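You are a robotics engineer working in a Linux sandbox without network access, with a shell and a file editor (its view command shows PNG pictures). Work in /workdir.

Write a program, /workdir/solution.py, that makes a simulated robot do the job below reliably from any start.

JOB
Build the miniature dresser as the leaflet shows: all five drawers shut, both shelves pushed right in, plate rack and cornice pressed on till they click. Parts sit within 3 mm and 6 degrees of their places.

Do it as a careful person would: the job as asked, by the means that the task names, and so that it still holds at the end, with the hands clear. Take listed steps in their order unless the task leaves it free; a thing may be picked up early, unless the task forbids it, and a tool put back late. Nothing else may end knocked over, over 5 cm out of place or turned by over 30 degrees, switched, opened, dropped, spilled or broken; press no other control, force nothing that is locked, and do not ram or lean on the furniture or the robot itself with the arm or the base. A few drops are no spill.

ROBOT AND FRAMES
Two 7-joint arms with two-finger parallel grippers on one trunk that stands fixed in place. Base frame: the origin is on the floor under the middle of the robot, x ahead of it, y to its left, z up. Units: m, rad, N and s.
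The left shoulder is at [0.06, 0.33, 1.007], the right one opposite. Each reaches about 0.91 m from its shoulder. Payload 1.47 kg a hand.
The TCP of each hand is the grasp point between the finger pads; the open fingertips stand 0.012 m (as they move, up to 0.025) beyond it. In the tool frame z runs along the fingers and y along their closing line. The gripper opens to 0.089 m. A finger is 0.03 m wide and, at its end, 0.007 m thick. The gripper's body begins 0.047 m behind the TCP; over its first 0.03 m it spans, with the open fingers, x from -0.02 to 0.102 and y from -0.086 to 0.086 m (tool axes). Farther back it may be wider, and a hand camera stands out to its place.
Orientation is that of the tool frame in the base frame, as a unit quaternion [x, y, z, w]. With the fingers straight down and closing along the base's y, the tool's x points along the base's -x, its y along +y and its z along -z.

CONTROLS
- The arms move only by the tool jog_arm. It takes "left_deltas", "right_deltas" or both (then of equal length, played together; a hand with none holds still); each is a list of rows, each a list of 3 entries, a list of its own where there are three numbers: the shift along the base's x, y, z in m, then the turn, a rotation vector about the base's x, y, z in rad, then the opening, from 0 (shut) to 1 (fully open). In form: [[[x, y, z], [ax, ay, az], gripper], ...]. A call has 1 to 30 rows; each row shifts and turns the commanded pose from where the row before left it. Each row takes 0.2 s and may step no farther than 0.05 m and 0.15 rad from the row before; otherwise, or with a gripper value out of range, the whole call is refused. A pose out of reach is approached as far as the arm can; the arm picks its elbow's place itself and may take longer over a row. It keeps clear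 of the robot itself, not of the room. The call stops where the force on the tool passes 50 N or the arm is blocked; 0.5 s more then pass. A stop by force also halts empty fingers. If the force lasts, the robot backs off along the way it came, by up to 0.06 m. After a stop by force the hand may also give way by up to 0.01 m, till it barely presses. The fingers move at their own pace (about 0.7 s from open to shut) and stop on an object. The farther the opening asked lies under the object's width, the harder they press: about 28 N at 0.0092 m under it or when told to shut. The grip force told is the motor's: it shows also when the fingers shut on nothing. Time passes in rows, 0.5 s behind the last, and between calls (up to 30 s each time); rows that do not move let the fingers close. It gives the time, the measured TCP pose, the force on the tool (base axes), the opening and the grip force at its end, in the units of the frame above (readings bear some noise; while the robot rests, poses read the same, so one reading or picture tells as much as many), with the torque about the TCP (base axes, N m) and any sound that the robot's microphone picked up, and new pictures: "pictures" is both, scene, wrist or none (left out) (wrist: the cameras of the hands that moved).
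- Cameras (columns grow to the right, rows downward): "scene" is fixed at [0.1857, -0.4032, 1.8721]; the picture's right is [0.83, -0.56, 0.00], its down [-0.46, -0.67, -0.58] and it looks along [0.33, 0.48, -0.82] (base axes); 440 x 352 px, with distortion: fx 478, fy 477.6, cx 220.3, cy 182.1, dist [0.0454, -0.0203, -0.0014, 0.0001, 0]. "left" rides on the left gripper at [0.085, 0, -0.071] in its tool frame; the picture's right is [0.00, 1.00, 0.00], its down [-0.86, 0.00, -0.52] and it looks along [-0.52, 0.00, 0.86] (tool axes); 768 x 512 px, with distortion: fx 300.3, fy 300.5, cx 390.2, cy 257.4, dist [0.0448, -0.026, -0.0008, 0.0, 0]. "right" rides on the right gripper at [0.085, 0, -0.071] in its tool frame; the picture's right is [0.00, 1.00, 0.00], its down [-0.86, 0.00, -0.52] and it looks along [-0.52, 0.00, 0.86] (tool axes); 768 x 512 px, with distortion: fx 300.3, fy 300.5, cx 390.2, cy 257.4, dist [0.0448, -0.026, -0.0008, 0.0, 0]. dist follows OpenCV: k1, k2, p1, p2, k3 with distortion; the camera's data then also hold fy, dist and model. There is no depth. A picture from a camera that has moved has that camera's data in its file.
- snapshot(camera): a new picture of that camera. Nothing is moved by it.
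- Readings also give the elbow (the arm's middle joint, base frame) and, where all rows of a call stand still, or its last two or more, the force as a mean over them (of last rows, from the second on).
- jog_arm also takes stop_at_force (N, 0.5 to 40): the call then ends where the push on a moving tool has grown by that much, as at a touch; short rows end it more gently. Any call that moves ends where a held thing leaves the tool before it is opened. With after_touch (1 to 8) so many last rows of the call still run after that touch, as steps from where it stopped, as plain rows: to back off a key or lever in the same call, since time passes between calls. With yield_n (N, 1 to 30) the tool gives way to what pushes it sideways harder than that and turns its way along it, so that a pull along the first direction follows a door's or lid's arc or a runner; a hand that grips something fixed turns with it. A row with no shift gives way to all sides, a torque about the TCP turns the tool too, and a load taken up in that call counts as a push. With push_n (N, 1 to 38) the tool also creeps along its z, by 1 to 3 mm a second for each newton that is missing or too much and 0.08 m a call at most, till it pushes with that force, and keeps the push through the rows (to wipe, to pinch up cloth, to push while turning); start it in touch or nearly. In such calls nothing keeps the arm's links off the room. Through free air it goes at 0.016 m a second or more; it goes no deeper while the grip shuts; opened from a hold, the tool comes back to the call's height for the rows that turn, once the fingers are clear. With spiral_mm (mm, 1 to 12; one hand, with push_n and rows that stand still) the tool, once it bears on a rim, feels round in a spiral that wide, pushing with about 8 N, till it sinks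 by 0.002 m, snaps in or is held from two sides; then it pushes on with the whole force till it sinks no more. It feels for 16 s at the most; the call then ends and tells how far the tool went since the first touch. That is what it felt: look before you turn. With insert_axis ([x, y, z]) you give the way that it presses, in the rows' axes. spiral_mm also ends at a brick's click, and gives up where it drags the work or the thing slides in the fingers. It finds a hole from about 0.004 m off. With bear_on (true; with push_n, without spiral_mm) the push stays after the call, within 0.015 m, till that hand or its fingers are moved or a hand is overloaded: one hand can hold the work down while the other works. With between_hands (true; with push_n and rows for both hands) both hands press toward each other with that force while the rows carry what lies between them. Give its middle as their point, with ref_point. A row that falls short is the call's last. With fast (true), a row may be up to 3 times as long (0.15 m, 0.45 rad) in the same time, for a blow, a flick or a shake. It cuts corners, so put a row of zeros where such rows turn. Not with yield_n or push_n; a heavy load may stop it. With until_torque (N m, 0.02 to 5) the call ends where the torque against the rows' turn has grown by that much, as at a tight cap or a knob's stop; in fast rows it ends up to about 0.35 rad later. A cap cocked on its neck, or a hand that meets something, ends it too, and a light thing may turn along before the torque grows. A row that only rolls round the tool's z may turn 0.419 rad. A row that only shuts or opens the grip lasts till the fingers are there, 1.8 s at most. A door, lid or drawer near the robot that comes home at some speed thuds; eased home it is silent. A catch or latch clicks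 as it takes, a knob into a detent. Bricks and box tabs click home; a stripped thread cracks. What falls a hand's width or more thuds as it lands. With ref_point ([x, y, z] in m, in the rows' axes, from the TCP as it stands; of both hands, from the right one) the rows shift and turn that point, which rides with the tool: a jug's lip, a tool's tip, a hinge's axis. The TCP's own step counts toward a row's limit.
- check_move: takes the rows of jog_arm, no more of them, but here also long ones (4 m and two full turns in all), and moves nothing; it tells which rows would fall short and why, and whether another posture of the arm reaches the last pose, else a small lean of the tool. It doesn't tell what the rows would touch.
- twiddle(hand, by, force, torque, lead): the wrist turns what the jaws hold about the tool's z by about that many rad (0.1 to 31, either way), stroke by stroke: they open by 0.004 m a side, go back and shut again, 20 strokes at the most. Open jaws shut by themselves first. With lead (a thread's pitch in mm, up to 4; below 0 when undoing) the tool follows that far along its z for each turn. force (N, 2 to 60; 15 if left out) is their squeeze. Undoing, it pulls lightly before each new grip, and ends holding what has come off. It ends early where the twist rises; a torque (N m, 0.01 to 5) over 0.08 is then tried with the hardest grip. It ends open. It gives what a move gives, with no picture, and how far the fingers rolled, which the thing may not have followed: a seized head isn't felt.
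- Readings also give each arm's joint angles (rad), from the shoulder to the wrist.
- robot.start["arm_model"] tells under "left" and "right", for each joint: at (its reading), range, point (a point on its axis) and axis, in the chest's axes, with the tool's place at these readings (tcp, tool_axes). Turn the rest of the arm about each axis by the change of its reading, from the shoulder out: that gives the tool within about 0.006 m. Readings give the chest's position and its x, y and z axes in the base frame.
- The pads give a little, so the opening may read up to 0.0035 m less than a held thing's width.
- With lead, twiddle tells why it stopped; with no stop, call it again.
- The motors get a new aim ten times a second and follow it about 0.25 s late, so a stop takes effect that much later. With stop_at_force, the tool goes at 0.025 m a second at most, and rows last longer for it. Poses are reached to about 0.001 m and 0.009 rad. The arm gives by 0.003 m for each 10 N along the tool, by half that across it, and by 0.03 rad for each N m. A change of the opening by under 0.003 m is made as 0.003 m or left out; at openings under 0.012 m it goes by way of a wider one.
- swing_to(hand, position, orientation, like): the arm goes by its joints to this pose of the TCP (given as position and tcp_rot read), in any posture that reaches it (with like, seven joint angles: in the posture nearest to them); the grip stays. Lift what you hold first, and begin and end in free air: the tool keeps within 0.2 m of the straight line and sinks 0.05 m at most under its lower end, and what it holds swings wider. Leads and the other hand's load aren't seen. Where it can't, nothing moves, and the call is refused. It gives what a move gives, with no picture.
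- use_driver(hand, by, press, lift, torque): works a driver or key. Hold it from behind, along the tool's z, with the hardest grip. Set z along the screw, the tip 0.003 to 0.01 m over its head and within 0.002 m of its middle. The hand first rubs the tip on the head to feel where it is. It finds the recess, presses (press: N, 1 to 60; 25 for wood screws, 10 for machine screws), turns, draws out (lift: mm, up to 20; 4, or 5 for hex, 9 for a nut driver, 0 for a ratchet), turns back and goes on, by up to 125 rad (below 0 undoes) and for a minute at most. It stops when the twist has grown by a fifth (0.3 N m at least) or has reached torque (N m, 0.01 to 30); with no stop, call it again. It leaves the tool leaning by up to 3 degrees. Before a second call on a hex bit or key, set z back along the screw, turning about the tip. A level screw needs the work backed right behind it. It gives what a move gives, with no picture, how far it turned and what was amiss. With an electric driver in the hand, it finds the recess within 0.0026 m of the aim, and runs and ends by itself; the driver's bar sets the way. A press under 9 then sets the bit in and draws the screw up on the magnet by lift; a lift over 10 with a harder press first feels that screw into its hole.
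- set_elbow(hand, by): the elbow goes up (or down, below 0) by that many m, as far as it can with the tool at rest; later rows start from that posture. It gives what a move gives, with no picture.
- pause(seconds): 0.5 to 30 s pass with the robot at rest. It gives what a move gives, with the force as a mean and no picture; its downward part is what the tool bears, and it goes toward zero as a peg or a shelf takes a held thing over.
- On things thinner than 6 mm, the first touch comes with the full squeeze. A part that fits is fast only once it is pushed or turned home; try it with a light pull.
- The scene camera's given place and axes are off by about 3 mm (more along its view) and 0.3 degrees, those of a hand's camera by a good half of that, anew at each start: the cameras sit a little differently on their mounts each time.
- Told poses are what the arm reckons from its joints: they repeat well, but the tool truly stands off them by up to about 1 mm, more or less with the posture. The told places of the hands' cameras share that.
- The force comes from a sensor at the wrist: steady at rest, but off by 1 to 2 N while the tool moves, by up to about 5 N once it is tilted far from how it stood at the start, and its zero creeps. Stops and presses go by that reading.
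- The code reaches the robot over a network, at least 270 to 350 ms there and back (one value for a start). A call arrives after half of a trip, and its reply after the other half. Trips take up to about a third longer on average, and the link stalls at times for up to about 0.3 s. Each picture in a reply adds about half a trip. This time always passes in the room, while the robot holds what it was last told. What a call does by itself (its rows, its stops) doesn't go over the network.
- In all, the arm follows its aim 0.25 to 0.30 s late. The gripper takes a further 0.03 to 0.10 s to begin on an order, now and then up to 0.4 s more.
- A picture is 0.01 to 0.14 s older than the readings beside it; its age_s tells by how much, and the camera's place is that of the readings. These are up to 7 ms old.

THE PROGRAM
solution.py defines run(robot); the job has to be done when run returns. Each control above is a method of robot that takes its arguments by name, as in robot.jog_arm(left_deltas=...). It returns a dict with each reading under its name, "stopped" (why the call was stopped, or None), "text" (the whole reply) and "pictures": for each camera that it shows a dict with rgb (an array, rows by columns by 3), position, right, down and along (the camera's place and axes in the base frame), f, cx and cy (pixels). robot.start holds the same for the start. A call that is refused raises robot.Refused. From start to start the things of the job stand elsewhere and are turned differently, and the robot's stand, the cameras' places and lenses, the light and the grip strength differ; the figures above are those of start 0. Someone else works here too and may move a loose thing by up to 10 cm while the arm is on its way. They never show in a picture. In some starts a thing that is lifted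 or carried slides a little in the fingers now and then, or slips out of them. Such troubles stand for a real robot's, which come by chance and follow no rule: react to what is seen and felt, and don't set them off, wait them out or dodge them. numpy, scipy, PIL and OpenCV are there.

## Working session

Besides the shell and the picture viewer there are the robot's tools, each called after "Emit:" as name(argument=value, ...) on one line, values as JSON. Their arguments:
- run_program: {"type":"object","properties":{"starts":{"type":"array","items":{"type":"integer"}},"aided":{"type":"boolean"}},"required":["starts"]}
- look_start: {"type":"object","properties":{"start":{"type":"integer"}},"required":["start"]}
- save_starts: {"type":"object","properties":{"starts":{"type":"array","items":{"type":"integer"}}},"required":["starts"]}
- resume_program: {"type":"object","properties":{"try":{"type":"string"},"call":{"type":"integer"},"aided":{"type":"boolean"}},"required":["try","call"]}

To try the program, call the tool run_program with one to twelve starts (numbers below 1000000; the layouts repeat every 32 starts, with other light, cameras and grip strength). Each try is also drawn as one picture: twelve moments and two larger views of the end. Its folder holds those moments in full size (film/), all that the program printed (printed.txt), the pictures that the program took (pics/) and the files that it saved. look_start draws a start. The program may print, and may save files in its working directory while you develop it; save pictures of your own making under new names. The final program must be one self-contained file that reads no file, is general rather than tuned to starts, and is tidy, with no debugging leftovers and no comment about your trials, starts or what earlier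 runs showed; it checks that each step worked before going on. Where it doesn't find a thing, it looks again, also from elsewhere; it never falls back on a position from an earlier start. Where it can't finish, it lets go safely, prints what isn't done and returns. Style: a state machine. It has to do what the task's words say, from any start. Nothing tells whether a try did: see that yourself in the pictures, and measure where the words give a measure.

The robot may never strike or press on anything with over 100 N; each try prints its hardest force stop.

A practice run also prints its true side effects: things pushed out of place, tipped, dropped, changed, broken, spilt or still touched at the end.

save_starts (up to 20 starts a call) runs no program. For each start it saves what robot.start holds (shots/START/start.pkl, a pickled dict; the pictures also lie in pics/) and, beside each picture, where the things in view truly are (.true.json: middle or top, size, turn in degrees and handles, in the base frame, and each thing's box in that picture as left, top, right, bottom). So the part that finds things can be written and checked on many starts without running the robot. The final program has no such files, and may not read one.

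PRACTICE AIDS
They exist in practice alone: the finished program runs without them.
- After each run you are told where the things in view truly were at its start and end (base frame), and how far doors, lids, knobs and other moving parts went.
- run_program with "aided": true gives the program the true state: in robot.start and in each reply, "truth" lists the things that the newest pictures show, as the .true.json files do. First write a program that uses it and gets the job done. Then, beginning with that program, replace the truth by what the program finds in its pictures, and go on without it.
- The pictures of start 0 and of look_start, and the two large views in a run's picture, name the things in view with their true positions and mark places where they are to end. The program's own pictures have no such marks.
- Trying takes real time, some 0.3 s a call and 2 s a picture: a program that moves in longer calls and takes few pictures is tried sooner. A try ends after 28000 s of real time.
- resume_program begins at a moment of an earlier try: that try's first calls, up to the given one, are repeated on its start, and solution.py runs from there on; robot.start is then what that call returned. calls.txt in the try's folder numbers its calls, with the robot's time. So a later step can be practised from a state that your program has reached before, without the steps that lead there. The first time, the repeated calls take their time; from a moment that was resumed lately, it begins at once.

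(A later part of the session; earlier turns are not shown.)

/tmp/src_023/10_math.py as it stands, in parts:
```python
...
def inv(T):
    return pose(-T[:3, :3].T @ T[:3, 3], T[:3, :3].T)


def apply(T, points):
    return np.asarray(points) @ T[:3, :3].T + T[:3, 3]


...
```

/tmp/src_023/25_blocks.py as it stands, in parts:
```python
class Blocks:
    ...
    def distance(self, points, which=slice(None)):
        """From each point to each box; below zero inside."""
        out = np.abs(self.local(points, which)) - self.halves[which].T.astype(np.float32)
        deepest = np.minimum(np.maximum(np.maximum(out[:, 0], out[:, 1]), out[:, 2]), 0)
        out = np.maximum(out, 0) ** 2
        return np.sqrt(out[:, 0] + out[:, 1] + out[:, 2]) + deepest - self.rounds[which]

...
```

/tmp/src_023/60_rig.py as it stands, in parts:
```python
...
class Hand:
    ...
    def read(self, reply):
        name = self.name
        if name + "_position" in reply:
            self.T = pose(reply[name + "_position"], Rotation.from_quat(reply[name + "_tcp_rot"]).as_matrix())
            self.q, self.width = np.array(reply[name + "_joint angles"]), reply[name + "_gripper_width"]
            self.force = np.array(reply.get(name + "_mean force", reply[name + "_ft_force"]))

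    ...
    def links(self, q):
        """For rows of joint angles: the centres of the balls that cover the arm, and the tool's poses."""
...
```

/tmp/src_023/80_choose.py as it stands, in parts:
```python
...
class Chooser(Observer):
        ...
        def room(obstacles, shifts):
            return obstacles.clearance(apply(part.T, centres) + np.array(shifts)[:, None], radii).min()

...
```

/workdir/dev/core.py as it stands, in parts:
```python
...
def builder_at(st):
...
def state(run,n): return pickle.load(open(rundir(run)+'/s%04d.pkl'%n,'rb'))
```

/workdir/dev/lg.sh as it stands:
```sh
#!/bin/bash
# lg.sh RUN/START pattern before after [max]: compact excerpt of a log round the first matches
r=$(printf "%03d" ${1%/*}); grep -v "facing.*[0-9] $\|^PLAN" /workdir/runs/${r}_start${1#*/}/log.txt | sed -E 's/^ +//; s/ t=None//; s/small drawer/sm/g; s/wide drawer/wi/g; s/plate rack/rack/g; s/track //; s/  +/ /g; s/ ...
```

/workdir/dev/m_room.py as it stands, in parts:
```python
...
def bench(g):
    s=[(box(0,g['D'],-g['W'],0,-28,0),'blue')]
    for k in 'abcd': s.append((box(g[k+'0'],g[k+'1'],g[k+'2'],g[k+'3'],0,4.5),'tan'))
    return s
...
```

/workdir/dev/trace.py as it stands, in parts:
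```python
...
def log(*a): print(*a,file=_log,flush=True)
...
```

```bash
cd /workdir; W=230 dev/lg.sh 23/16 "STOP.*blocked" 12 3 3 | head -70; echo; W=230 dev/lg.sh 23/19 "STOP.*blocked" 12 20 1; echo;  W=260 dev/lg.sh 23/12 "STOP.*blocked" 26 12 1
```

```text
move cornice l c3.4 pick 1,34,4.71,0 g[ 0. -3. 28.] o50 table (0.702 0.363 0.737 y-135 t0) o50
v12 cornice [0 0.6 -0.7|0 0.1 -0.2] r1.12
v13 cornice [0.2 -0.3 0.3|0 0 0.2] r1.10
v13 shelf [0 0.9 -0.5|-1.3 -0.1 0.3] r1.05
FETCH left wi call 37 cpu 76
move cornice l c3.7 pick 1,34,4.71,3.14 g[ 0. -3. 28.] o50 table (0.702 0.363 0.737 y-135 t0) o50
v14 cornice [-0.2 0.7 -0.8|0 -0.3 -0.2] r1.14
closed 34.1 (34.0..34.0) [ 0.01 07 0.45]
v15 cornice left [0.1 0 -0.1|0 0.1 -0.2] r1.23
DELIVER left wi call 47 cpu 82
move cornice l c3.1 pick - g[-0. -3. 28.] o44 table (0.702 0.363 0.737 y-135 t0) o50
v16 cornice left [0 0 -0.1|0 -0.1 0] r1.09
call 50 jog_arm STOP stopped in row 4 (left hand): the arm was blocked (forearm on something outside); the commanded pose is now the measured one [] {} [([0.0, 0.2, 0], 34.1), ([0.2, 0.0, -0.2], 88.8)]
TROUBLE the left arm was stopped (stopped in row 4 (left hand): the arm was blocked (forearm on something outside); the commanded pose) call 50 v 16
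RECOVER left wi call 50 t=160.6 cpu 83
DELIVER left wi call 50 t=160.6 cpu 83
move cornice l c2.9 pick - g[-0. -3. 28.] o44 table (0.702 0.363 0.737 y-135 t0) o50
v17 cornice left [0 0 0|0 -0.1 0] r1.05
call 53 jog_arm STOP stopped in row 3 (left hand): the arm was blocked (forearm on something outside); the commanded pose is now the measured one [] {} [([0.0, 0.2, -0.5], 34.1), ([0.1, -0.1, -0.3], 88.8)]
TROUBLE the left arm was stopped (stopped in row 3 (left hand): the arm was blocked (forearm on something outside); the commanded pose) call 53 v 17
RECOVER left wi call 53 t=165.4 cpu 84
DELIVER left wi call 53 t=165.4 cpu 84
move cornice l c2.9 pick - g[-0. -3. 28.] o44 table (0.702 0.363 0.737 y-135 t0) o50
v18 cornice left [0 0 0.1|0 0.1 0] r1.04
call 56 jog_arm STOP stopped in row 5 (left hand): the arm was blocked (forearm on something outside); the commanded pose is now the measured one [] {} [([-0.3, 0.0, -0.2], 34.1), ([0.2, -0.4, -0.3], 88.8)]
TROUBLE the left arm was stopped (stopped in row 5 (left hand): the arm was blocked (forearm on something outside); the commanded pose) call 56 v 18
RECOVER left wi call 56 t=171.0 cpu 85
DELIVER left wi call 57 t=172.9 cpu 85

ORIENT None call 0 t=0 cpu 0
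SURVEY None call 0 t=0 cpu 1
facing sm 0 -> 520 TURNED
found [('sm', '(0.637 0.233 0.739 y125 t0)', 360), ('wi', '(0.541 0.152 0.744 y24 t0)', 195), ('base', '(0.521 0.025 0.766 y-83 t0)', 109), ('sm', '(0.623 0.160 0.739 y88 t0)', 195), ('wi', '(0.543 0.244 0.744 y121 t0)', 360), ('s
FETCH left wi call 15 cpu 58
move wi l c2.8 pick 0,58,4.71,0 g[ 0. 20. 30.] o74 table (0.578 0.365 0.731 y-90 t0) o74
v8 wi [0.6 0.5 -0.3|0.1 0 0.1] r1.22
v8 sm [0.7 -0.6 -0.2|0 0 0] r1.18
closed 57.5 (57.7..57.7) [06 0.11 0.4 ]
v9 wi left [0.2 -0.3 0.1|0.4 0 0] r1.15
DELIVER left wi call 24 cpu 68
move wi l c1.8 pick - g[-0. 20. 30.] o68 table (0.578 0.365 0.731 y-90 t0) o74
call 25 jog_arm STOP stopped in row 26 (left hand): the arm was blocked (forearm on something outside); the commanded pose is now the measured one [] {} [([-0.1, 0.2, 0.3], 57.5), ([-0.4, -0.1, 0], 88.8)]
TROUBLE the left arm was stopped (stopped in row 26 (left hand): the arm was blocked (forearm on something outside); the commanded pos) call 25 v 9
RECOVER left wi call 25 t=95.8 cpu 69
DELIVER left wi call 25 t=95.8 cpu 69
move wi l c1.8 pick - g[-0. 20. 30.] o68 table (0.578 0.365 0.731 y-90 t0) o74
v10 wi left [0 0.4 0.2|0 -0.1 -0.1] r1.18
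v11 wi [0.1 -0.3 -0.7|0 0 -0.1] r1.23
FETCH left wi call 32 cpu 71
move sm l c3.8 pick 0,37,4.71,3.14 g[ 0. 25. 30.] o53 table (0.688 0.203 0.731 y-135 t0) o53
v12 sm [-0.3 -1.0 -0.4|0 0 0.2] r1.21
v12 sm [-0.3 -0.8 -0.4|0 0 0.1] r1.23
closed 37.3 (37.2..37.2) [05 0.22 0.41]
v13 sm left [-0.1 0.1 1.4|-1.2 0.1 -0.1] r1.13
DELIVER left wi call 41 cpu 78
move sm l c2.9 pick - g[ 0. 24. 29.] o47 table (0.688 0.203 0.731 y-135 t0) o53
v14 sm left [0 0.1 -0.1|0.4 0.1 -0.1] r1.07
v15 sm [0 -0.2 -0.2|0 0 -0.1] r1.18
v15 sm [0.5 0.6 0.4|0 0 -0.2] r1.24
FETCH left wi call 48 cpu 80
move base r c0.7 pick 1,51,4.71,3.14 g[ 0. 0. 83.] o67 table (0.575 0.080 0.731 y-115 t0) o67
v16 base [0.1 0.7 0.1|0.1 -0.2 -0.1] r1.21

TROUBLE the robot refused a move (it found no way there; nothing moved) call 471 v 98
refused right [0.72, 0.99, -1.23, 1.7, -1.5, -0.89, -0.1] [0.69, 0.82, -0.74, 1.47, -0.6, 0.07, -0.35] [0.56, -0.56, -0.2, 2.1, -0.11, 1.59, -1.97] armgap [50. 50. 50. 50. 50. 50. 50. 50. 50.] handgap [80. 80. 80. 80. 80. 80. 80. 80. 80.]
RECOVER cornice call 471 t=1067.6 cpu 245
DELIVER cornice call 471 t=1067.6 cpu 245
move cornice r c1.4 pick - g[-6. -3. 30.] o44 slot left 0 o50
TROUBLE the robot refused a move (it found no way there; nothing moved) call 471 v 98
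refused right [0.72, 0.99, -1.23, 1.7, -1.5, -0.89, -0.1] [0.68, 0.8, -0.71, 1.48, -0.62, 0.09, -0.35] [0.56, -0.56, -0.2, 2.1, -0.11, 1.59, -1.97] armgap [50. 50. 50. 50. 50. 50. 50. 50. 50.] handgap [80. 80. 80. 80. 80. 80. 80. 80. 80.]
RECOVER cornice call 471 t=1067.6 cpu 246
DELIVER cornice call 471 t=1067.6 cpu 246
move cornice r c1.4 pick - g[-6. -3. 30.] o44 slot left 0 o50
TROUBLE the robot refused a move (it found no way there; nothing moved) call 471 v 98
refused right [0.72, 0.99, -1.23, 1.7, -1.5, -0.89, -0.1] [0.68, 0.8, -0.71, 1.48, -0.62, 0.09, -0.35] [0.56, -0.56, -0.2, 2.1, -0.11, 1.59, -1.97] armgap [50. 50. 50. 50. 50. 50. 50. 50. 50.] handgap [80. 80. 80. 80. 80. 80. 80. 80. 80.]
RECOVER cornice call 471 t=1067.6 cpu 246
DELIVER cornice call 472 t=1071.4 cpu 246
move cornice r c1.4 pick - g[-6. -3. 30.] o44 slot left 0 o50
TROUBLE the robot refused a move (it found no way there; nothing moved) call 472 v 98
refused right [0.73, 0.96, -1.27, 1.65, -1.58, -0.92, 01] [0.69, 0.78, -0.73, 1.45, -0.66, 0.08, -0.31] [0.56, -0.56, -0.2, 2.1, -0.11, 1.59, -1.97] armgap [50. 50. 50. 50. 50. 50. 50. 50. 50.] handgap [80. 80. 80. 80. 80. 80. 80. 80. 80.]
RECOVER cornice call 472 t=1071.4 cpu 246
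DELIVER cornice call 473 t=1074.0 cpu 246
move cornice r c3.9 pick - g[-6. -3. 30.] o44 -> l 1,34,3.4,0 g[67. -3. 22.] at [ 0.63 -0.17 0.88] table (0.627 0.237 0.736 y-180 t0) o50
v99 cornice right [-0.4 0 0|0 0 0] r1.22
v100 cornice right [0.4 1.9 -1.5|0 -0.2 -0.1] r1.12
closed 33.9 (34.0..34.0) [ 0.49 -0.58 -1.51]
v101 cornice left [0.7 -0.2 0.3|0 -0.2 0.1] r1.24
DELIVER cornice call 486 cpu 254
move cornice l c1.6 pick - g[67. -3. 21.] o44 table (0.627 0.237 0.736 y-180 t0) o50
call 491 swing_to STOP stopped (left hand): the arm was blocked (upper arm on something outside); the commanded pose is now the measured one [] {} [([1.2, -0.2, -2.0], 33.9), ([0.2, 0.2, 0.6], 44.1)]
TROUBLE the left arm was stopped (stopped (left hand): the arm was blocked (upper arm on something outside); the commanded pose is now) call 491 v 101
RECOVER cornice call 491 t=1136.4 cpu 264
DELIVER cornice call 491 t=1136.4 cpu 264
move cornice l c1.8 pick - g[67. -3. 21.] o44 table (0.627 0.237 0.736 y-180 t0) o50
TROUBLE the left arm has no free way call 491 v 101
RECOVER cornice call 491 t=1136.4 cpu 272
DELIVER cornice call 491 t=1136.4 cpu 272
touch 6 False moved 41.1 short 0.9 [ 0.1 -0.5 -0.1]
LOSE cornice (0.661 0.237 0.797 y-135 t75) v 101
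SURVEY cornice call 498 t=1160.8 cpu 274
found [('cornice', '(0.613 0.191 0.739 y-134 t0)', 133)]
FETCH cornice call 503 cpu 279
```

```bash
cd /workdir; cat dev/core.py; cat dev/vw.py; ls runs/023_start16 | head -20; sed -n 20,30p runs/023_start19/calls.txt | cut -c1-300
```

```text
import pickle,glob,sys,time,json
for _f in sorted(glob.glob('/workdir/src/[1-9]*.py')): exec(compile(open(_f).read(),_f,'exec'))
np.set_printoptions(precision=4,suppress=True,linewidth=170)
def cam_of(p): return pose(p['position'],Rotation.from_matrix(np.column_stack([p['right'],p['down'],p['along']])).as_matrix())
def sheet(ims,cols,out='/workdir/dev/v/a.png'):
    ims=list(ims)
    while len(ims)%cols: ims.append(ims[0]*0)
    cv2.imwrite(out,np.vstack([np.hstack(ims[i:i+cols]) for i in range(0,len(ims),cols)])[...,::-1])
def overlay(view,things,size=(760,400),pad=15,gamma=1.0,full=False,others=()):
    U=[Trace(t,view,[o for o in [*things,*others] if o is not t],5000).uv for t in things]
    U=np.vstack(U); H,W=view.image.shape[:2]
    if full or len(U)==0: lo,hi=np.array([0,0]),np.array([W,H])
    else: lo=np.clip(U.min(0)-pad,0,[W-8,H-8]).astype(int); hi=np.clip(U.max(0)+pad,8,[W,H]).astype(int)
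    sc=min(size[0]/(hi[0]-lo[0]),size[1]/(hi[1]-lo[1]))
    im=(255*(np.clip(view.image,0,255)/255)**gamma).astype(np.uint8)
    im=cv2.resize(im[lo[1]:hi[1],lo[0]:hi[0]],None,fx=sc,fy=sc,interpolation=cv2.INTER_CUBIC)
    for u in (U-lo+0.5)*sc-0.5: cv2.circle(im,(int(u[0]*16),int(u[1]*16)),13,(255,0,0),-1,cv2.LINE_AA,4)
    im=np.ascontiguousarray(im[::-1,::-1])
    o=np.zeros((size[1],size[0],3),np.uint8); o[:im.shape[0],:im.shape[1]]=im[:size[1],:size[0]]
    return o
KINDS={k.name:k for k in KIT}
def rundir(run): return glob.glob('/workdir/runs/%03d_start%s'%(int(run.split('/')[0]),(run+'/*').split('/')[1]))[0]
def true_base(st):
    t=[t for t in st['truth'] if t['name']=='dresser base'][0]
    return upright(*t['centre'],t['yaw']*DEG)@pose(-BASE.shape.centre)
def dd(A,B): o=offset(A,B); return np.round(np.r_[o[:3]/MM,o[3:]/DEG],1)
def parts_of(st):
    parts=[]
    for nm,T,hand,pi,fa,tw in st['parts']:
        p=Part(KINDS[nm],T); p.hand,p.pinched,p.facing,p.twin=hand,pi,fa,tw
        if p.kind is BASE:
            p.kind=assembled({SLOTS[i]:o for i,o in (st['fitted'] if 'fitted' in st else dict.fromkeys(st['filled'],0)).items()}); p.shape=p.kind.shape
        parts.append(p)
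    return parts
def load_view(run,n):
    d=pickle.load(open(rundir(run)+f'/v{int(n):03d}.pkl','rb'))
    pic=dict(d['pic']); pic['rgb']=cv2.imdecode(pic['jpg'],1)
    v=View(pic,d['camera'],d['tools'],Blocks(d['screens'])); v.table=d['table']; v.n=int(n); v.pic=pic
    return v,parts_of(d['state']),d['state']
def builder_at(st):
    from types import SimpleNamespace as NS
    start=dict(st['model'])
    for n,T,q,wd in zip(('left','right'),st['T'],st['q'],st['width']):
        for k,v in (('position',T[:3,3]),('tcp_rot',Rotation.from_matrix(T[:3,:3]).as_quat()),('joint angles',q),('gripper_width',wd),('ft_force',np.zeros(3))): start[n+'_'+k]=v
    w=Builder(NS(start=start)); w.parking=dict(zip(w.hands,st['parking'])); w.furnish(st['bench'],st['leaflet']); w.parts=parts_of(st)
    for h,m,t,a in zip(w.hands,st['mounts'],st['tints'],st['asked']): h.mount,h.tints,h.asked=m,t,a
    w.fitted={SLOTS[i]:o for i,o in st['fitted'].items()}; w.done={SLOTS[i] for i in st['done']}
    w.slot=next((s for s in SLOTS if s not in w.done),None)
    return w
def state(run,n): return pickle.load(open(rundir(run)+'/s%04d.pkl'%n,'rb'))
# vw.py RUN n1 n2 ... [-f full] [-n no overlay] [-k kind substring] : sheet of traced views with the believed parts drawn in
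exec(open('/workdir/dev/core.py').read())
if __name__=='__main__':
    a=sys.argv[1:]; full='-f' in a; raw='-n' in a; kind=a[a.index('-k')+1].split(',') if '-k' in a else None
    ns=[x for x in a[1:] if x.isdigit()]; ims=[]
    size=(760,480) if len(ns)<=4 else (506,330)
    for n in ns:
        v,parts,st=load_view(a[0],n)
        sel=[p for p in parts if not kind or any(k in p.kind.name or k==p.hand for k in kind)]
        sel=[p for p in sel if len(Trace(p,v,[],50).uv)]
        if raw or not sel:
            im=cv2.resize(np.clip(v.image,0,255).astype(np.uint8),size)[::-1,::-1].copy()
        else: im=overlay(v,sel,size,full=full,others=[p for p in parts if p not in sel],gamma=0.8)
        cv2.putText(im,n,(5,20),0,0.7,(255,255,0),2); ims.append(im)
    sheet(ims,1 if len(ns)==1 else 2 if len(ns)<=4 else 3)
calls.txt
film
film.png
log.txt
pics
printed.txt
s0015.pkl
s0024.pkl
s0025.pkl
s0031.pkl
s0037.pkl
s0047.pkl
s0050.pkl
s0053.pkl
s0057.pkl
s0059.pkl
s0061.pkl
s0063.pkl
s0065.pkl
s0067.pkl
20 82.3 s jog_arm
21 84.3 s jog_arm
22 86.8 s jog_arm
23 88.1 s jog_arm
24 88.4 s snapshot
25 95.8 s jog_arm
26 98.1 s swing_to
27 98.6 s snapshot
28 101.0 s jog_arm
29 102.6 s jog_arm
30 104.1 s jog_arm
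```

```bash
cd /workdir; cat > /tmp/t.py <<'EOF'
exec(open('/workdir/dev/core.py').read())
for run,calls in (('23/16',[50,53,57,59,61,63,65,67]),('23/19',[25]),('23/12',[491])):
    for c in calls:
        try: st=state(run,c)
        except Exception as e: print(run,c,'none'); continue
        w=builder_at(st); h=w.hands[0]
        cen=h.links(h.q)[0][0]; loc=apply(inv(w.bench.T),cen)
        print(run,c,'bench',w.bench.T[:3,3],'q',h.q.round(2),'tool',h.T[:3,3])
        if c==calls[0]:
          for i in range(2,11):
            d=w.room.distance(cen[i:i+1])[0]; print('   ',i,cen[i].round(3),(loc[i]*1000).round(),'r',h.RADII[i],'gap %.0f'%((d.min()-h.RADII[i])*1000),d.argmin())
        else: print('    elbow',(loc[4]*1000).round(),'fore',(loc[6]*1000).round(),(loc[8]*1000).round())
EOF
python3 /tmp/t.py; ls runs/023_start16/film | head -30
```

```text
23/16 50 bench [0.4802 0.4606 0.7306] q [-0.21  0.79  0.22  1.4  -0.19  0.98 -2.31] tool [0.7024 0.361  0.8019]
    2 [0.142 0.347 1.09 ] [-339. -113.  359.] r 0.07 gap 65 16
    3 [0.203 0.36  1.151] [-277. -100.  421.] r 0.07 gap 52 16
    4 [0.301 0.369 1.177] [-179.  -91.  446.] r 0.09 gap 23 16
    5 [0.398 0.376 1.185] [-82. -85. 454.] r 0.065 gap 42 16
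    6 [0.464 0.375 1.159] [-16. -86. 429.] r 0.06 gap 48 16
    7 [0.515 0.372 1.125] [ 35. -89. 394.] r 0.06 gap 51 16
    8 [0.571 0.369 1.086] [ 91. -92. 356.] r 0.06 gap 54 16
    9 [0.628 0.365 1.048] [148. -95. 317.] r 0.075 gap 42 16
    10 [0.674 0.363 1.048] [194. -98. 317.] r 0.06 gap 60 16
23/16 53 bench [0.4802 0.4606 0.7306] q [-0.21  0.78  0.23  1.42 -0.19  0.97 -2.31] tool [0.6996 0.3579 0.8022]
    elbow [-181.  -92.  450.] fore [-19. -87. 431.] [ 88. -94. 357.]
23/16 57 bench [0.4802 0.4606 0.7306] q [-0.22  0.75  0.23  1.4  -0.19  1.   -2.3 ] tool [0.7034 0.3642 0.823 ]
    elbow [-186.  -91.  456.] fore [-23. -85. 444.] [ 87. -91. 375.]
23/16 59 bench [0.4802 0.4606 0.7306] q [-0.22  0.73  0.24  1.39 -0.18  1.04 -2.31] tool [0.7022 0.3624 0.8402]
    elbow [-190.  -92.  462.] fore [-27. -86. 455.] [ 85. -91. 390.]
23/16 61 bench [0.4802 0.4606 0.7306] q [-0.22  0.71  0.24  1.37 -0.18  1.08 -2.31] tool [0.7018 0.3653 0.8545]
    elbow [-193.  -92.  465.] fore [-29. -86. 464.] [ 85. -91. 403.]
23/16 63 bench [0.4802 0.4606 0.7306] q [-0.23  0.7   0.24  1.37 -0.18  1.09 -2.31] tool [0.7019 0.3657 0.8622]
    elbow [-195.  -92.  467.] fore [-32. -85. 469.] [ 84. -90. 409.]
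23/16 65 bench [0.4802 0.4606 0.7306] q [-0.23  0.72  0.25  1.38 -0.19  1.07 -2.31] tool [0.7013 0.361  0.8517]
    elbow [-192.  -91.  464.] fore [-29. -86. 463.] [ 85. -92. 400.]
23/16 67 bench [0.4802 0.4606 0.7306] q [-0.23  0.7   0.25  1.37 -0.19  1.09 -2.31] tool [0.7017 0.3623 0.8621]
    elbow [-195.  -92.  467.] fore [-32. -86. 469.] [ 84. -92. 409.]
23/19 25 bench [0.4808 0.4598 0.731 ] q [-0.44  0.32  0.43  1.86 -0.16  1.    0.05] tool [0.5985 0.3623 0.9001]
    2 [0.094 0.346 1.118] [-387. -113.  387.] r 0.07 gap 65 16
    3 [0.119 0.358 1.201] [-362. -101.  470.] r 0.07 gap 53 16
    4 [0.195 0.37  1.269] [-286.  -90.  538.] r 0.09 gap 22 16
    5 [0.292 0.375 1.28 ] [-189.  -85.  549.] r 0.065 gap 42 16
    6 [0.358 0.374 1.255] [-123.  -86.  524.] r 0.06 gap 48 16
    7 [0.409 0.372 1.222] [-72. -88. 491.] r 0.06 gap 50 16
    8 [0.467 0.369 1.184] [-14. -91. 453.] r 0.06 gap 53 16
    9 [0.524 0.366 1.147] [ 43. -94. 416.] r 0.075 gap 41 16
    10 [0.569 0.364 1.147] [ 89. -96. 416.] r 0.06 gap 58 16
23/12 491 bench [0.4759 0.5099 0.73  ] q [-0.46  1.71  1.57  2.27  0.06 -0.53 -1.6 ] tool [ 0.4822 -0.1521  0.9699]
    2 [0.164 0.382 0.991] [-312. -127.  261.] r 0.07 gap 79 16
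    3 [0.242 0.421 0.979] [-234.  -88.  249.] r 0.07 gap 4 19
    4 [0.343 0.413 0.967] [-133.  -97.  237.] r 0.09 gap -21 19
    5 [0.386 0.325 0.967] [ -91. -185.  237.] r 0.065 gap 91 19
    6 [0.385 0.255 0.971] [ -92. -255.  241.] r 0.06 gap 165 19
    7 [0.371 0.195 0.976] [-106. -314.  246.] r 0.06 gap 208 4
    8 [0.355 0.129 0.982] [-122. -381.  252.] r 0.06 gap 220 4
    9 [0.339 0.062 0.987] [-138. -447.  257.] r 0.075 gap 217 4
    10 [0.382 0.075 0.979] [ -95. -434.  249.] r 0.06 gap 207 4
00_0s.png
01_68s.png
02_110s.png
03_171s.png
04_251s.png
05_355s.png
06_491s.png
07_678s.png
08_927s.png
09_1092s.png
10_1288s.png
11_1486s.png
```

View /workdir/runs/023_start16/film.png

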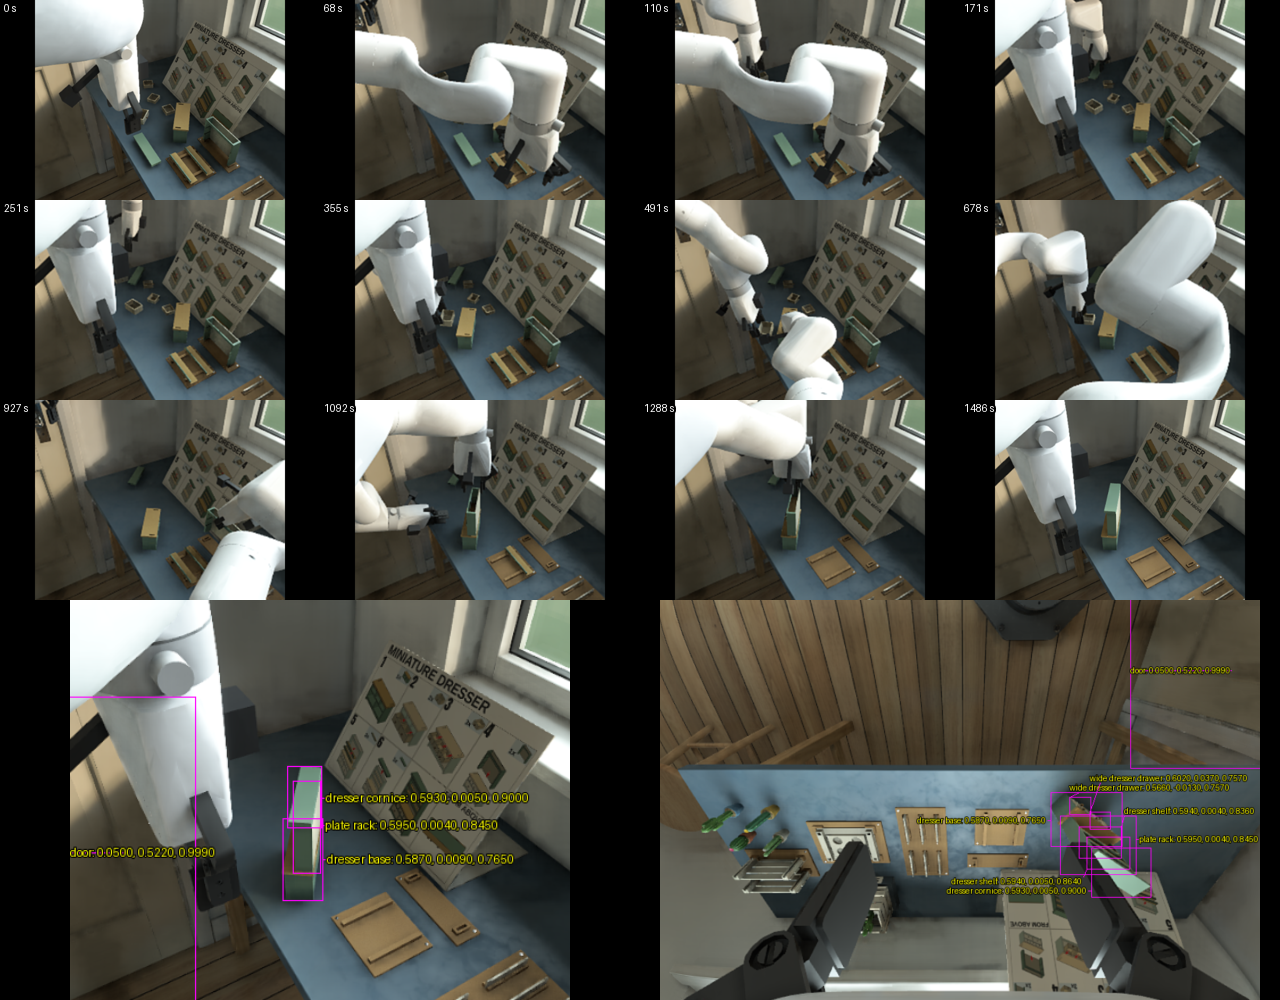

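```bash
cd /workdir; cat > /tmp/t.py <<'EOF'
exec(open('/workdir/dev/core.py').read())
import re
st=state('23/12',486); w=builder_at(st)
for h in w.hands: a=h.arm; print(a.low,a.high,a.sign,a.upper,a.fore,a.hand,a.shoulder,a.tool_axes.tolist())
for f in sorted(glob.glob('runs/023_start*/log.txt')):
    last=None
    for l in open(f):
        if l.strip().startswith('refused'):
            print(f[8:16],l.strip()[8:].split('armgap')[0], 'min', min(map(float,re.findall(r'[-\d.]+',l.split('armgap')[1].split('handgap')[0]))),min(map(float,re.findall(r'[-\d.]+',l.split('handgap')[1]))))
EOF
python3 /tmp/t.py; cat src/25_blocks.py
```

```text
[-3.0543 -2.0246 -3.0543 -0.0524 -3.0543 -1.6581 -3.0543] [3.0543 2.0595 3.0543 3.1591 3.0543 3.1067 3.0543] [-1.  1. -1.  1. -1.  1. -1.] [0.0525 0.     0.2931] [-0.0774  0.      0.3425] [-0.076  -0.      0.2467] [0.0599 0.3299 1.007 ] [[-1.0, 0.0, -0.0], [-0.0, -1.0, -0.0], [-0.0, -0.0, 1.0]]
[-3.0543 -2.0246 -3.0543 -0.0524 -3.0543 -1.6581 -3.0543] [3.0543 2.0595 3.0543 3.1591 3.0543 3.1067 3.0543] [1. 1. 1. 1. 1. 1. 1.] [0.0524 0.     0.293 ] [-0.0774 -0.      0.3425] [-0.076   0.      0.2468] [ 0.0599 -0.3301  1.007 ] [[-1.0, 0.0, 0.0], [-0.0, -1.0, 0.0], [0.0, 0.0, 1.0]]
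_start12 right [0.72, 0.99, -1.23, 1.7, -1.5, -0.89, -0.1] [0.69, 0.82, -0.74, 1.47, -0.6, 0.07, -0.35] [0.56, -0.56, -0.2, 2.1, -0.11, 1.59, -1.97]  min 50.0 80.0
_start12 right [0.72, 0.99, -1.23, 1.7, -1.5, -0.89, -0.1] [0.68, 0.8, -0.71, 1.48, -0.62, 0.09, -0.35] [0.56, -0.56, -0.2, 2.1, -0.11, 1.59, -1.97]  min 50.0 80.0
_start12 right [0.72, 0.99, -1.23, 1.7, -1.5, -0.89, -0.1] [0.68, 0.8, -0.71, 1.48, -0.62, 0.09, -0.35] [0.56, -0.56, -0.2, 2.1, -0.11, 1.59, -1.97]  min 50.0 80.0
_start12 right [0.73, 0.96, -1.27, 1.65, -1.58, -0.92, -0.01] [0.69, 0.78, -0.73, 1.45, -0.66, 0.08, -0.31] [0.56, -0.56, -0.2, 2.1, -0.11, 1.59, -1.97]  min 50.0 80.0
_start15 right [0.2, 0.77, 0.22, 1.41, -0.2, 0.99, 2.06] [0.48, 0.6, -0.28, 1.59, -1.73, -0.1, 0.05] [0.86, 0.67, -1.01, 1.64, 1.29, 1.4, 1.16]  min 50.0 80.0
_start15 right [0.2, 0.77, 0.22, 1.41, -0.2, 0.99, 2.06] [0.31, 0.68, -0.05, 1.48, -1.3, 0.24, 0.89] [0.86, 0.67, -1.01, 1.64, 1.29, 1.4, 1.16]  min 50.0 80.0
_start15 right [0.3, 0.67, -0.04, 1.51, -1.1, 0.41, 1.0] [0.42, 0.57, -0.35, 1.62, -1.99, -0.18, -0.06] [0.86, 0.67, -1.01, 1.64, 1.29, 1.4, 1.16]  min 50.0 80.0
_start15 right [0.28, 0.62, -0.01, 1.51, -1.04, 0.45, 0.92] [0.4, 0.58, -0.22, 1.57, -1.8, -0.12, 0.19] [0.56, -0.56, -0.2, 2.1, -0.11, 1.59, -1.97]  min 50.0 80.0
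_start19 left [0.39, 0.31, -0.15, 2.16, -1.71, 0.3, -1.17] [0.66, 0.44, -0.6, 1.76, -2.55, -0.77, -1.01] [0.84, -0.61, -0.39, 2.1, -0.22, 1.62, -2.63]  min 50.0 80.0
_start19 left [0.39, 0.31, -0.15, 2.16, -1.71, 0.3, -1.17] [0.25, 0.04, -0.28, 2.45, -2.73, 0.18, -2.66] [0.84, -0.61, -0.39, 2.1, -0.22, 1.62, -2.63]  min 50.0 80.0
_start19 left [0.39, 0.31, -0.15, 2.16, -1.71, 0.3, -1.17] [0.46, 0.53, -0.69, 1.81, -2.26, -0.24, -1.32] [0.84, -0.61, -0.39, 2.1, -0.22, 1.62, -2.63]  min 50.0 80.0
_start19 left [0.38, 0.24, -0.14, 2.18, -1.57, 0.3, -1.33] [0.87, 0.19, -0.88, 2.03, -2.66, -0.67, -0.22] [0.84, -0.61, -0.39, 2.1, -0.22, 1.62, -2.63]  min 50.0 80.0
_start19 left [0.37, 0.17, -0.13, 2.2, -1.42, 0.31, -1.49] [0.8, 0.43, -0.13, 1.8, 0.15, -0.04, 1.25] [0.84, -0.61, -0.39, 2.1, -0.22, 1.62, -2.63]  min 50.0 80.0
_start19 left [0.36, 0.1, -0.11, 2.21, -1.27, 0.34, -1.65] [0.78, 0.44, -0.25, 1.86, 0.32, 0.24, 2.49] [0.84, -0.61, -0.39, 2.1, -0.22, 1.62, -2.63]  min 50.0 80.0
_start19 left [0.36, 0.05, -0.1, 2.21, -1.14, 0.37, -1.79] [1.02, 0.47, -0.43, 1.82, 0.48, 0.56, 1.47] [0.84, -0.61, -0.39, 2.1, -0.22, 1.62, -2.63]  min 50.0 80.0
_start19 left [0.36, -0.0, -0.08, 2.2, -1.01, 0.42, -1.92] [0.14, 0.75, -0.12, 1.41, 0.1, 0.99, 2.36] [0.84, -0.61, -0.39, 2.1, -0.22, 1.62, -2.63]  min 50.0 80.0
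_start20 left [-0.45, 0.08, 0.79, 2.25, 0.81, -0.04, -0.13] [-0.46, 0.32, 0.72, 2.35, 1.61, 0.45, -0.89] [1.8, -0.76, -1.67, 2.4, 0.32, 0.22, 2.53]  min 50.0 80.0
_start22 left [-0.01, 0.85, 1.07, 1.81, 1.48, -0.39, 2.14] [-0.12, 0.63, 0.9, 1.93, 1.89, 0.26, 1.78] [-0.75, 0.6, 0.78, 1.85, 0.55, 1.09, 1.71]  min 50.0 41.0
_start25 left [0.15, 0.76, 0.27, 1.34, 1.1, 0.07, 0.5] [-0.06, 0.51, 0.55, 1.65, 1.87, -1.0, 0.6] [-1.12, 0.99, 1.67, 1.96, -1.04, 1.37, -2.65]  min 50.0 80.0
_start25 left [0.15, 0.76, 0.27, 1.34, 1.1, 0.07, 0.5] [-0.3, 0.64, 0.72, 1.31, 2.07, -0.96, 1.05] [-1.12, 0.99, 1.67, 1.96, -1.04, 1.37, -2.65]  min 50.0 80.0
_start25 left [0.15, 0.76, 0.27, 1.34, 1.1, 0.07, 0.5] [-0.19, 0.53, 0.59, 1.8, 2.5, -0.72, 0.09] [-1.12, 0.99, 1.67, 1.96, -1.04, 1.37, -2.65]  min 50.0 80.0
_start25 left [0.15, 0.76, 0.27, 1.34, 1.1, 0.07, 0.5] [-0.39, 0.58, 0.92, 1.92, 2.03, -0.84, 0.48] [0.96, -0.64, -0.46, 2.09, -0.27, 1.64, -2.57]  min 50.0 80.0
_start25 left [-0.36, 0.45, 0.56, 2.09, 2.08, 1.23, -1.41] [-0.34, 0.73, 0.6, 2.61, 2.63, 2.02, -1.14] [-1.14, 0.76, 1.3, 2.23, 0.39, 0.26, 2.47]  min 50.0 80.0
_start25 left [-0.34, 0.36, 0.37, 2.45, 2.68, 1.46, -1.97] [-0.34, 0.61, 0.58, 2.64, 2.64, 1.96, -1.14] [-1.11, 0.68, 1.27, 2.22, 0.6, 0.3, -0.82]  min 50.0 80.0


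class Blocks:
    """Boxes with rounded edges, for telling what would be touched and what is hidden."""

    def __init__(self, rows=()):
        """Each row holds a pose, the three half sizes and the rounding."""
        self.rows = list(rows)
        self.poses = np.reshape([row[0] for row in self.rows], (-1, 4, 4))
        self.halves = np.reshape([row[1] for row in self.rows], (-1, 3))
        self.rounds = np.array([row[2] for row in self.rows], float)

    @staticmethod
    def of(*limits):
        """From the limits x0, x1, y0, y1, z0, z1 of each box, in mm."""
        pairs = np.reshape(limits, (-1, 3, 2)) * MM
        return Blocks((pose(pair.mean(1)), np.ptp(pair, axis=1) / 2, 0.0) for pair in pairs)

    @staticmethod
    def rod(a, b, radius):
        frame = pose((a + b) / 2, axes(b - a, (0.31, 0.57, 0.76)))
        return Blocks([(frame, (0, 0, np.linalg.norm(b - a) / 2), radius)])

    def __add__(self, other):
        return Blocks(self.rows + other.rows)

    def at(self, T, grown=0.0):
        return Blocks((T @ frame, half, rounding + grown) for frame, half, rounding in self.rows)

    def local(self, points, which=slice(None)):
        poses = self.poses[which]
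        turned = points.astype(np.float32) @ poses[:, :3, :3].transpose(1, 2, 0).reshape(3, -1).astype(np.float32)
        origins = np.einsum("bi,bij->jb", poses[:, :3, 3], poses[:, :3, :3]).astype(np.float32)
        return turned.reshape(len(points), 3, len(poses)) - origins

    def distance(self, points, which=slice(None)):
        """From each point to each box; below zero inside."""
        out = np.abs(self.local(points, which)) - self.halves[which].T.astype(np.float32)
        deepest = np.minimum(np.maximum(np.maximum(out[:, 0], out[:, 1]), out[:, 2]), 0)
        out = np.maximum(out, 0) ** 2
        return np.sqrt(out[:, 0] + out[:, 1] + out[:, 2]) + deepest - self.rounds[which]

    def clearance(self, centres, radii, enough=0.05):
        """For each row of balls, the least gap to any box."""
        gaps = np.full(len(centres), enough)
        for start in range(0, len(centres) if self.rows else 0, 24):
            some = centres[start:start + 24]
            middle = some.mean(1)
            extent = (np.linalg.norm(some - middle[:, None], axis=2) + radii).max(1)
            near = (self.distance(middle) < extent[:, None] + enough).any(0)
            if near.any():
                found = self.distance(some.reshape(-1, 3), near).min(1).reshape(some.shape[:2]) - radii
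                gaps[start:start + 24] = np.minimum(enough, found.min(1))
        return gaps

    def hides(self, eye, points):
        if not self.rows:
            return np.zeros(len(points), bool)
        start = self.local(eye[None])
        ray = self.local(points) - start
        ray[np.abs(ray) < 1e-9] = 1e-9
        size = (self.halves.T + self.rounds).astype(np.float32)
        one, two = (-size - start) / ray, (size - start) / ray
        enter, leave = np.minimum(one, two).max(1), np.maximum(one, two).min(1)
        return ((enter < leave) & (enter < 1) & (enter > 0)).any(1)

    def balls(self, least=3 * MM, most=22 * MM):
        """Centres and radii of balls that fill the boxes."""
        centres, radii = [], []
        for frame, half, rounding in self.rows:
            radius = np.clip(min(half), least, most)
            lines = [np.linspace(-1, 1, int(np.ceil(1.3 * (h - radius) / radius)) + 1) * (h - radius) if h > radius
                     else [0.0] for h in half]
            centres.extend(apply(frame, list(itertools.product(*lines))))
            radii.extend([1.1 * radius + rounding] * (len(centres) - len(radii)))
        return np.array(centres), np.array(radii)
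```

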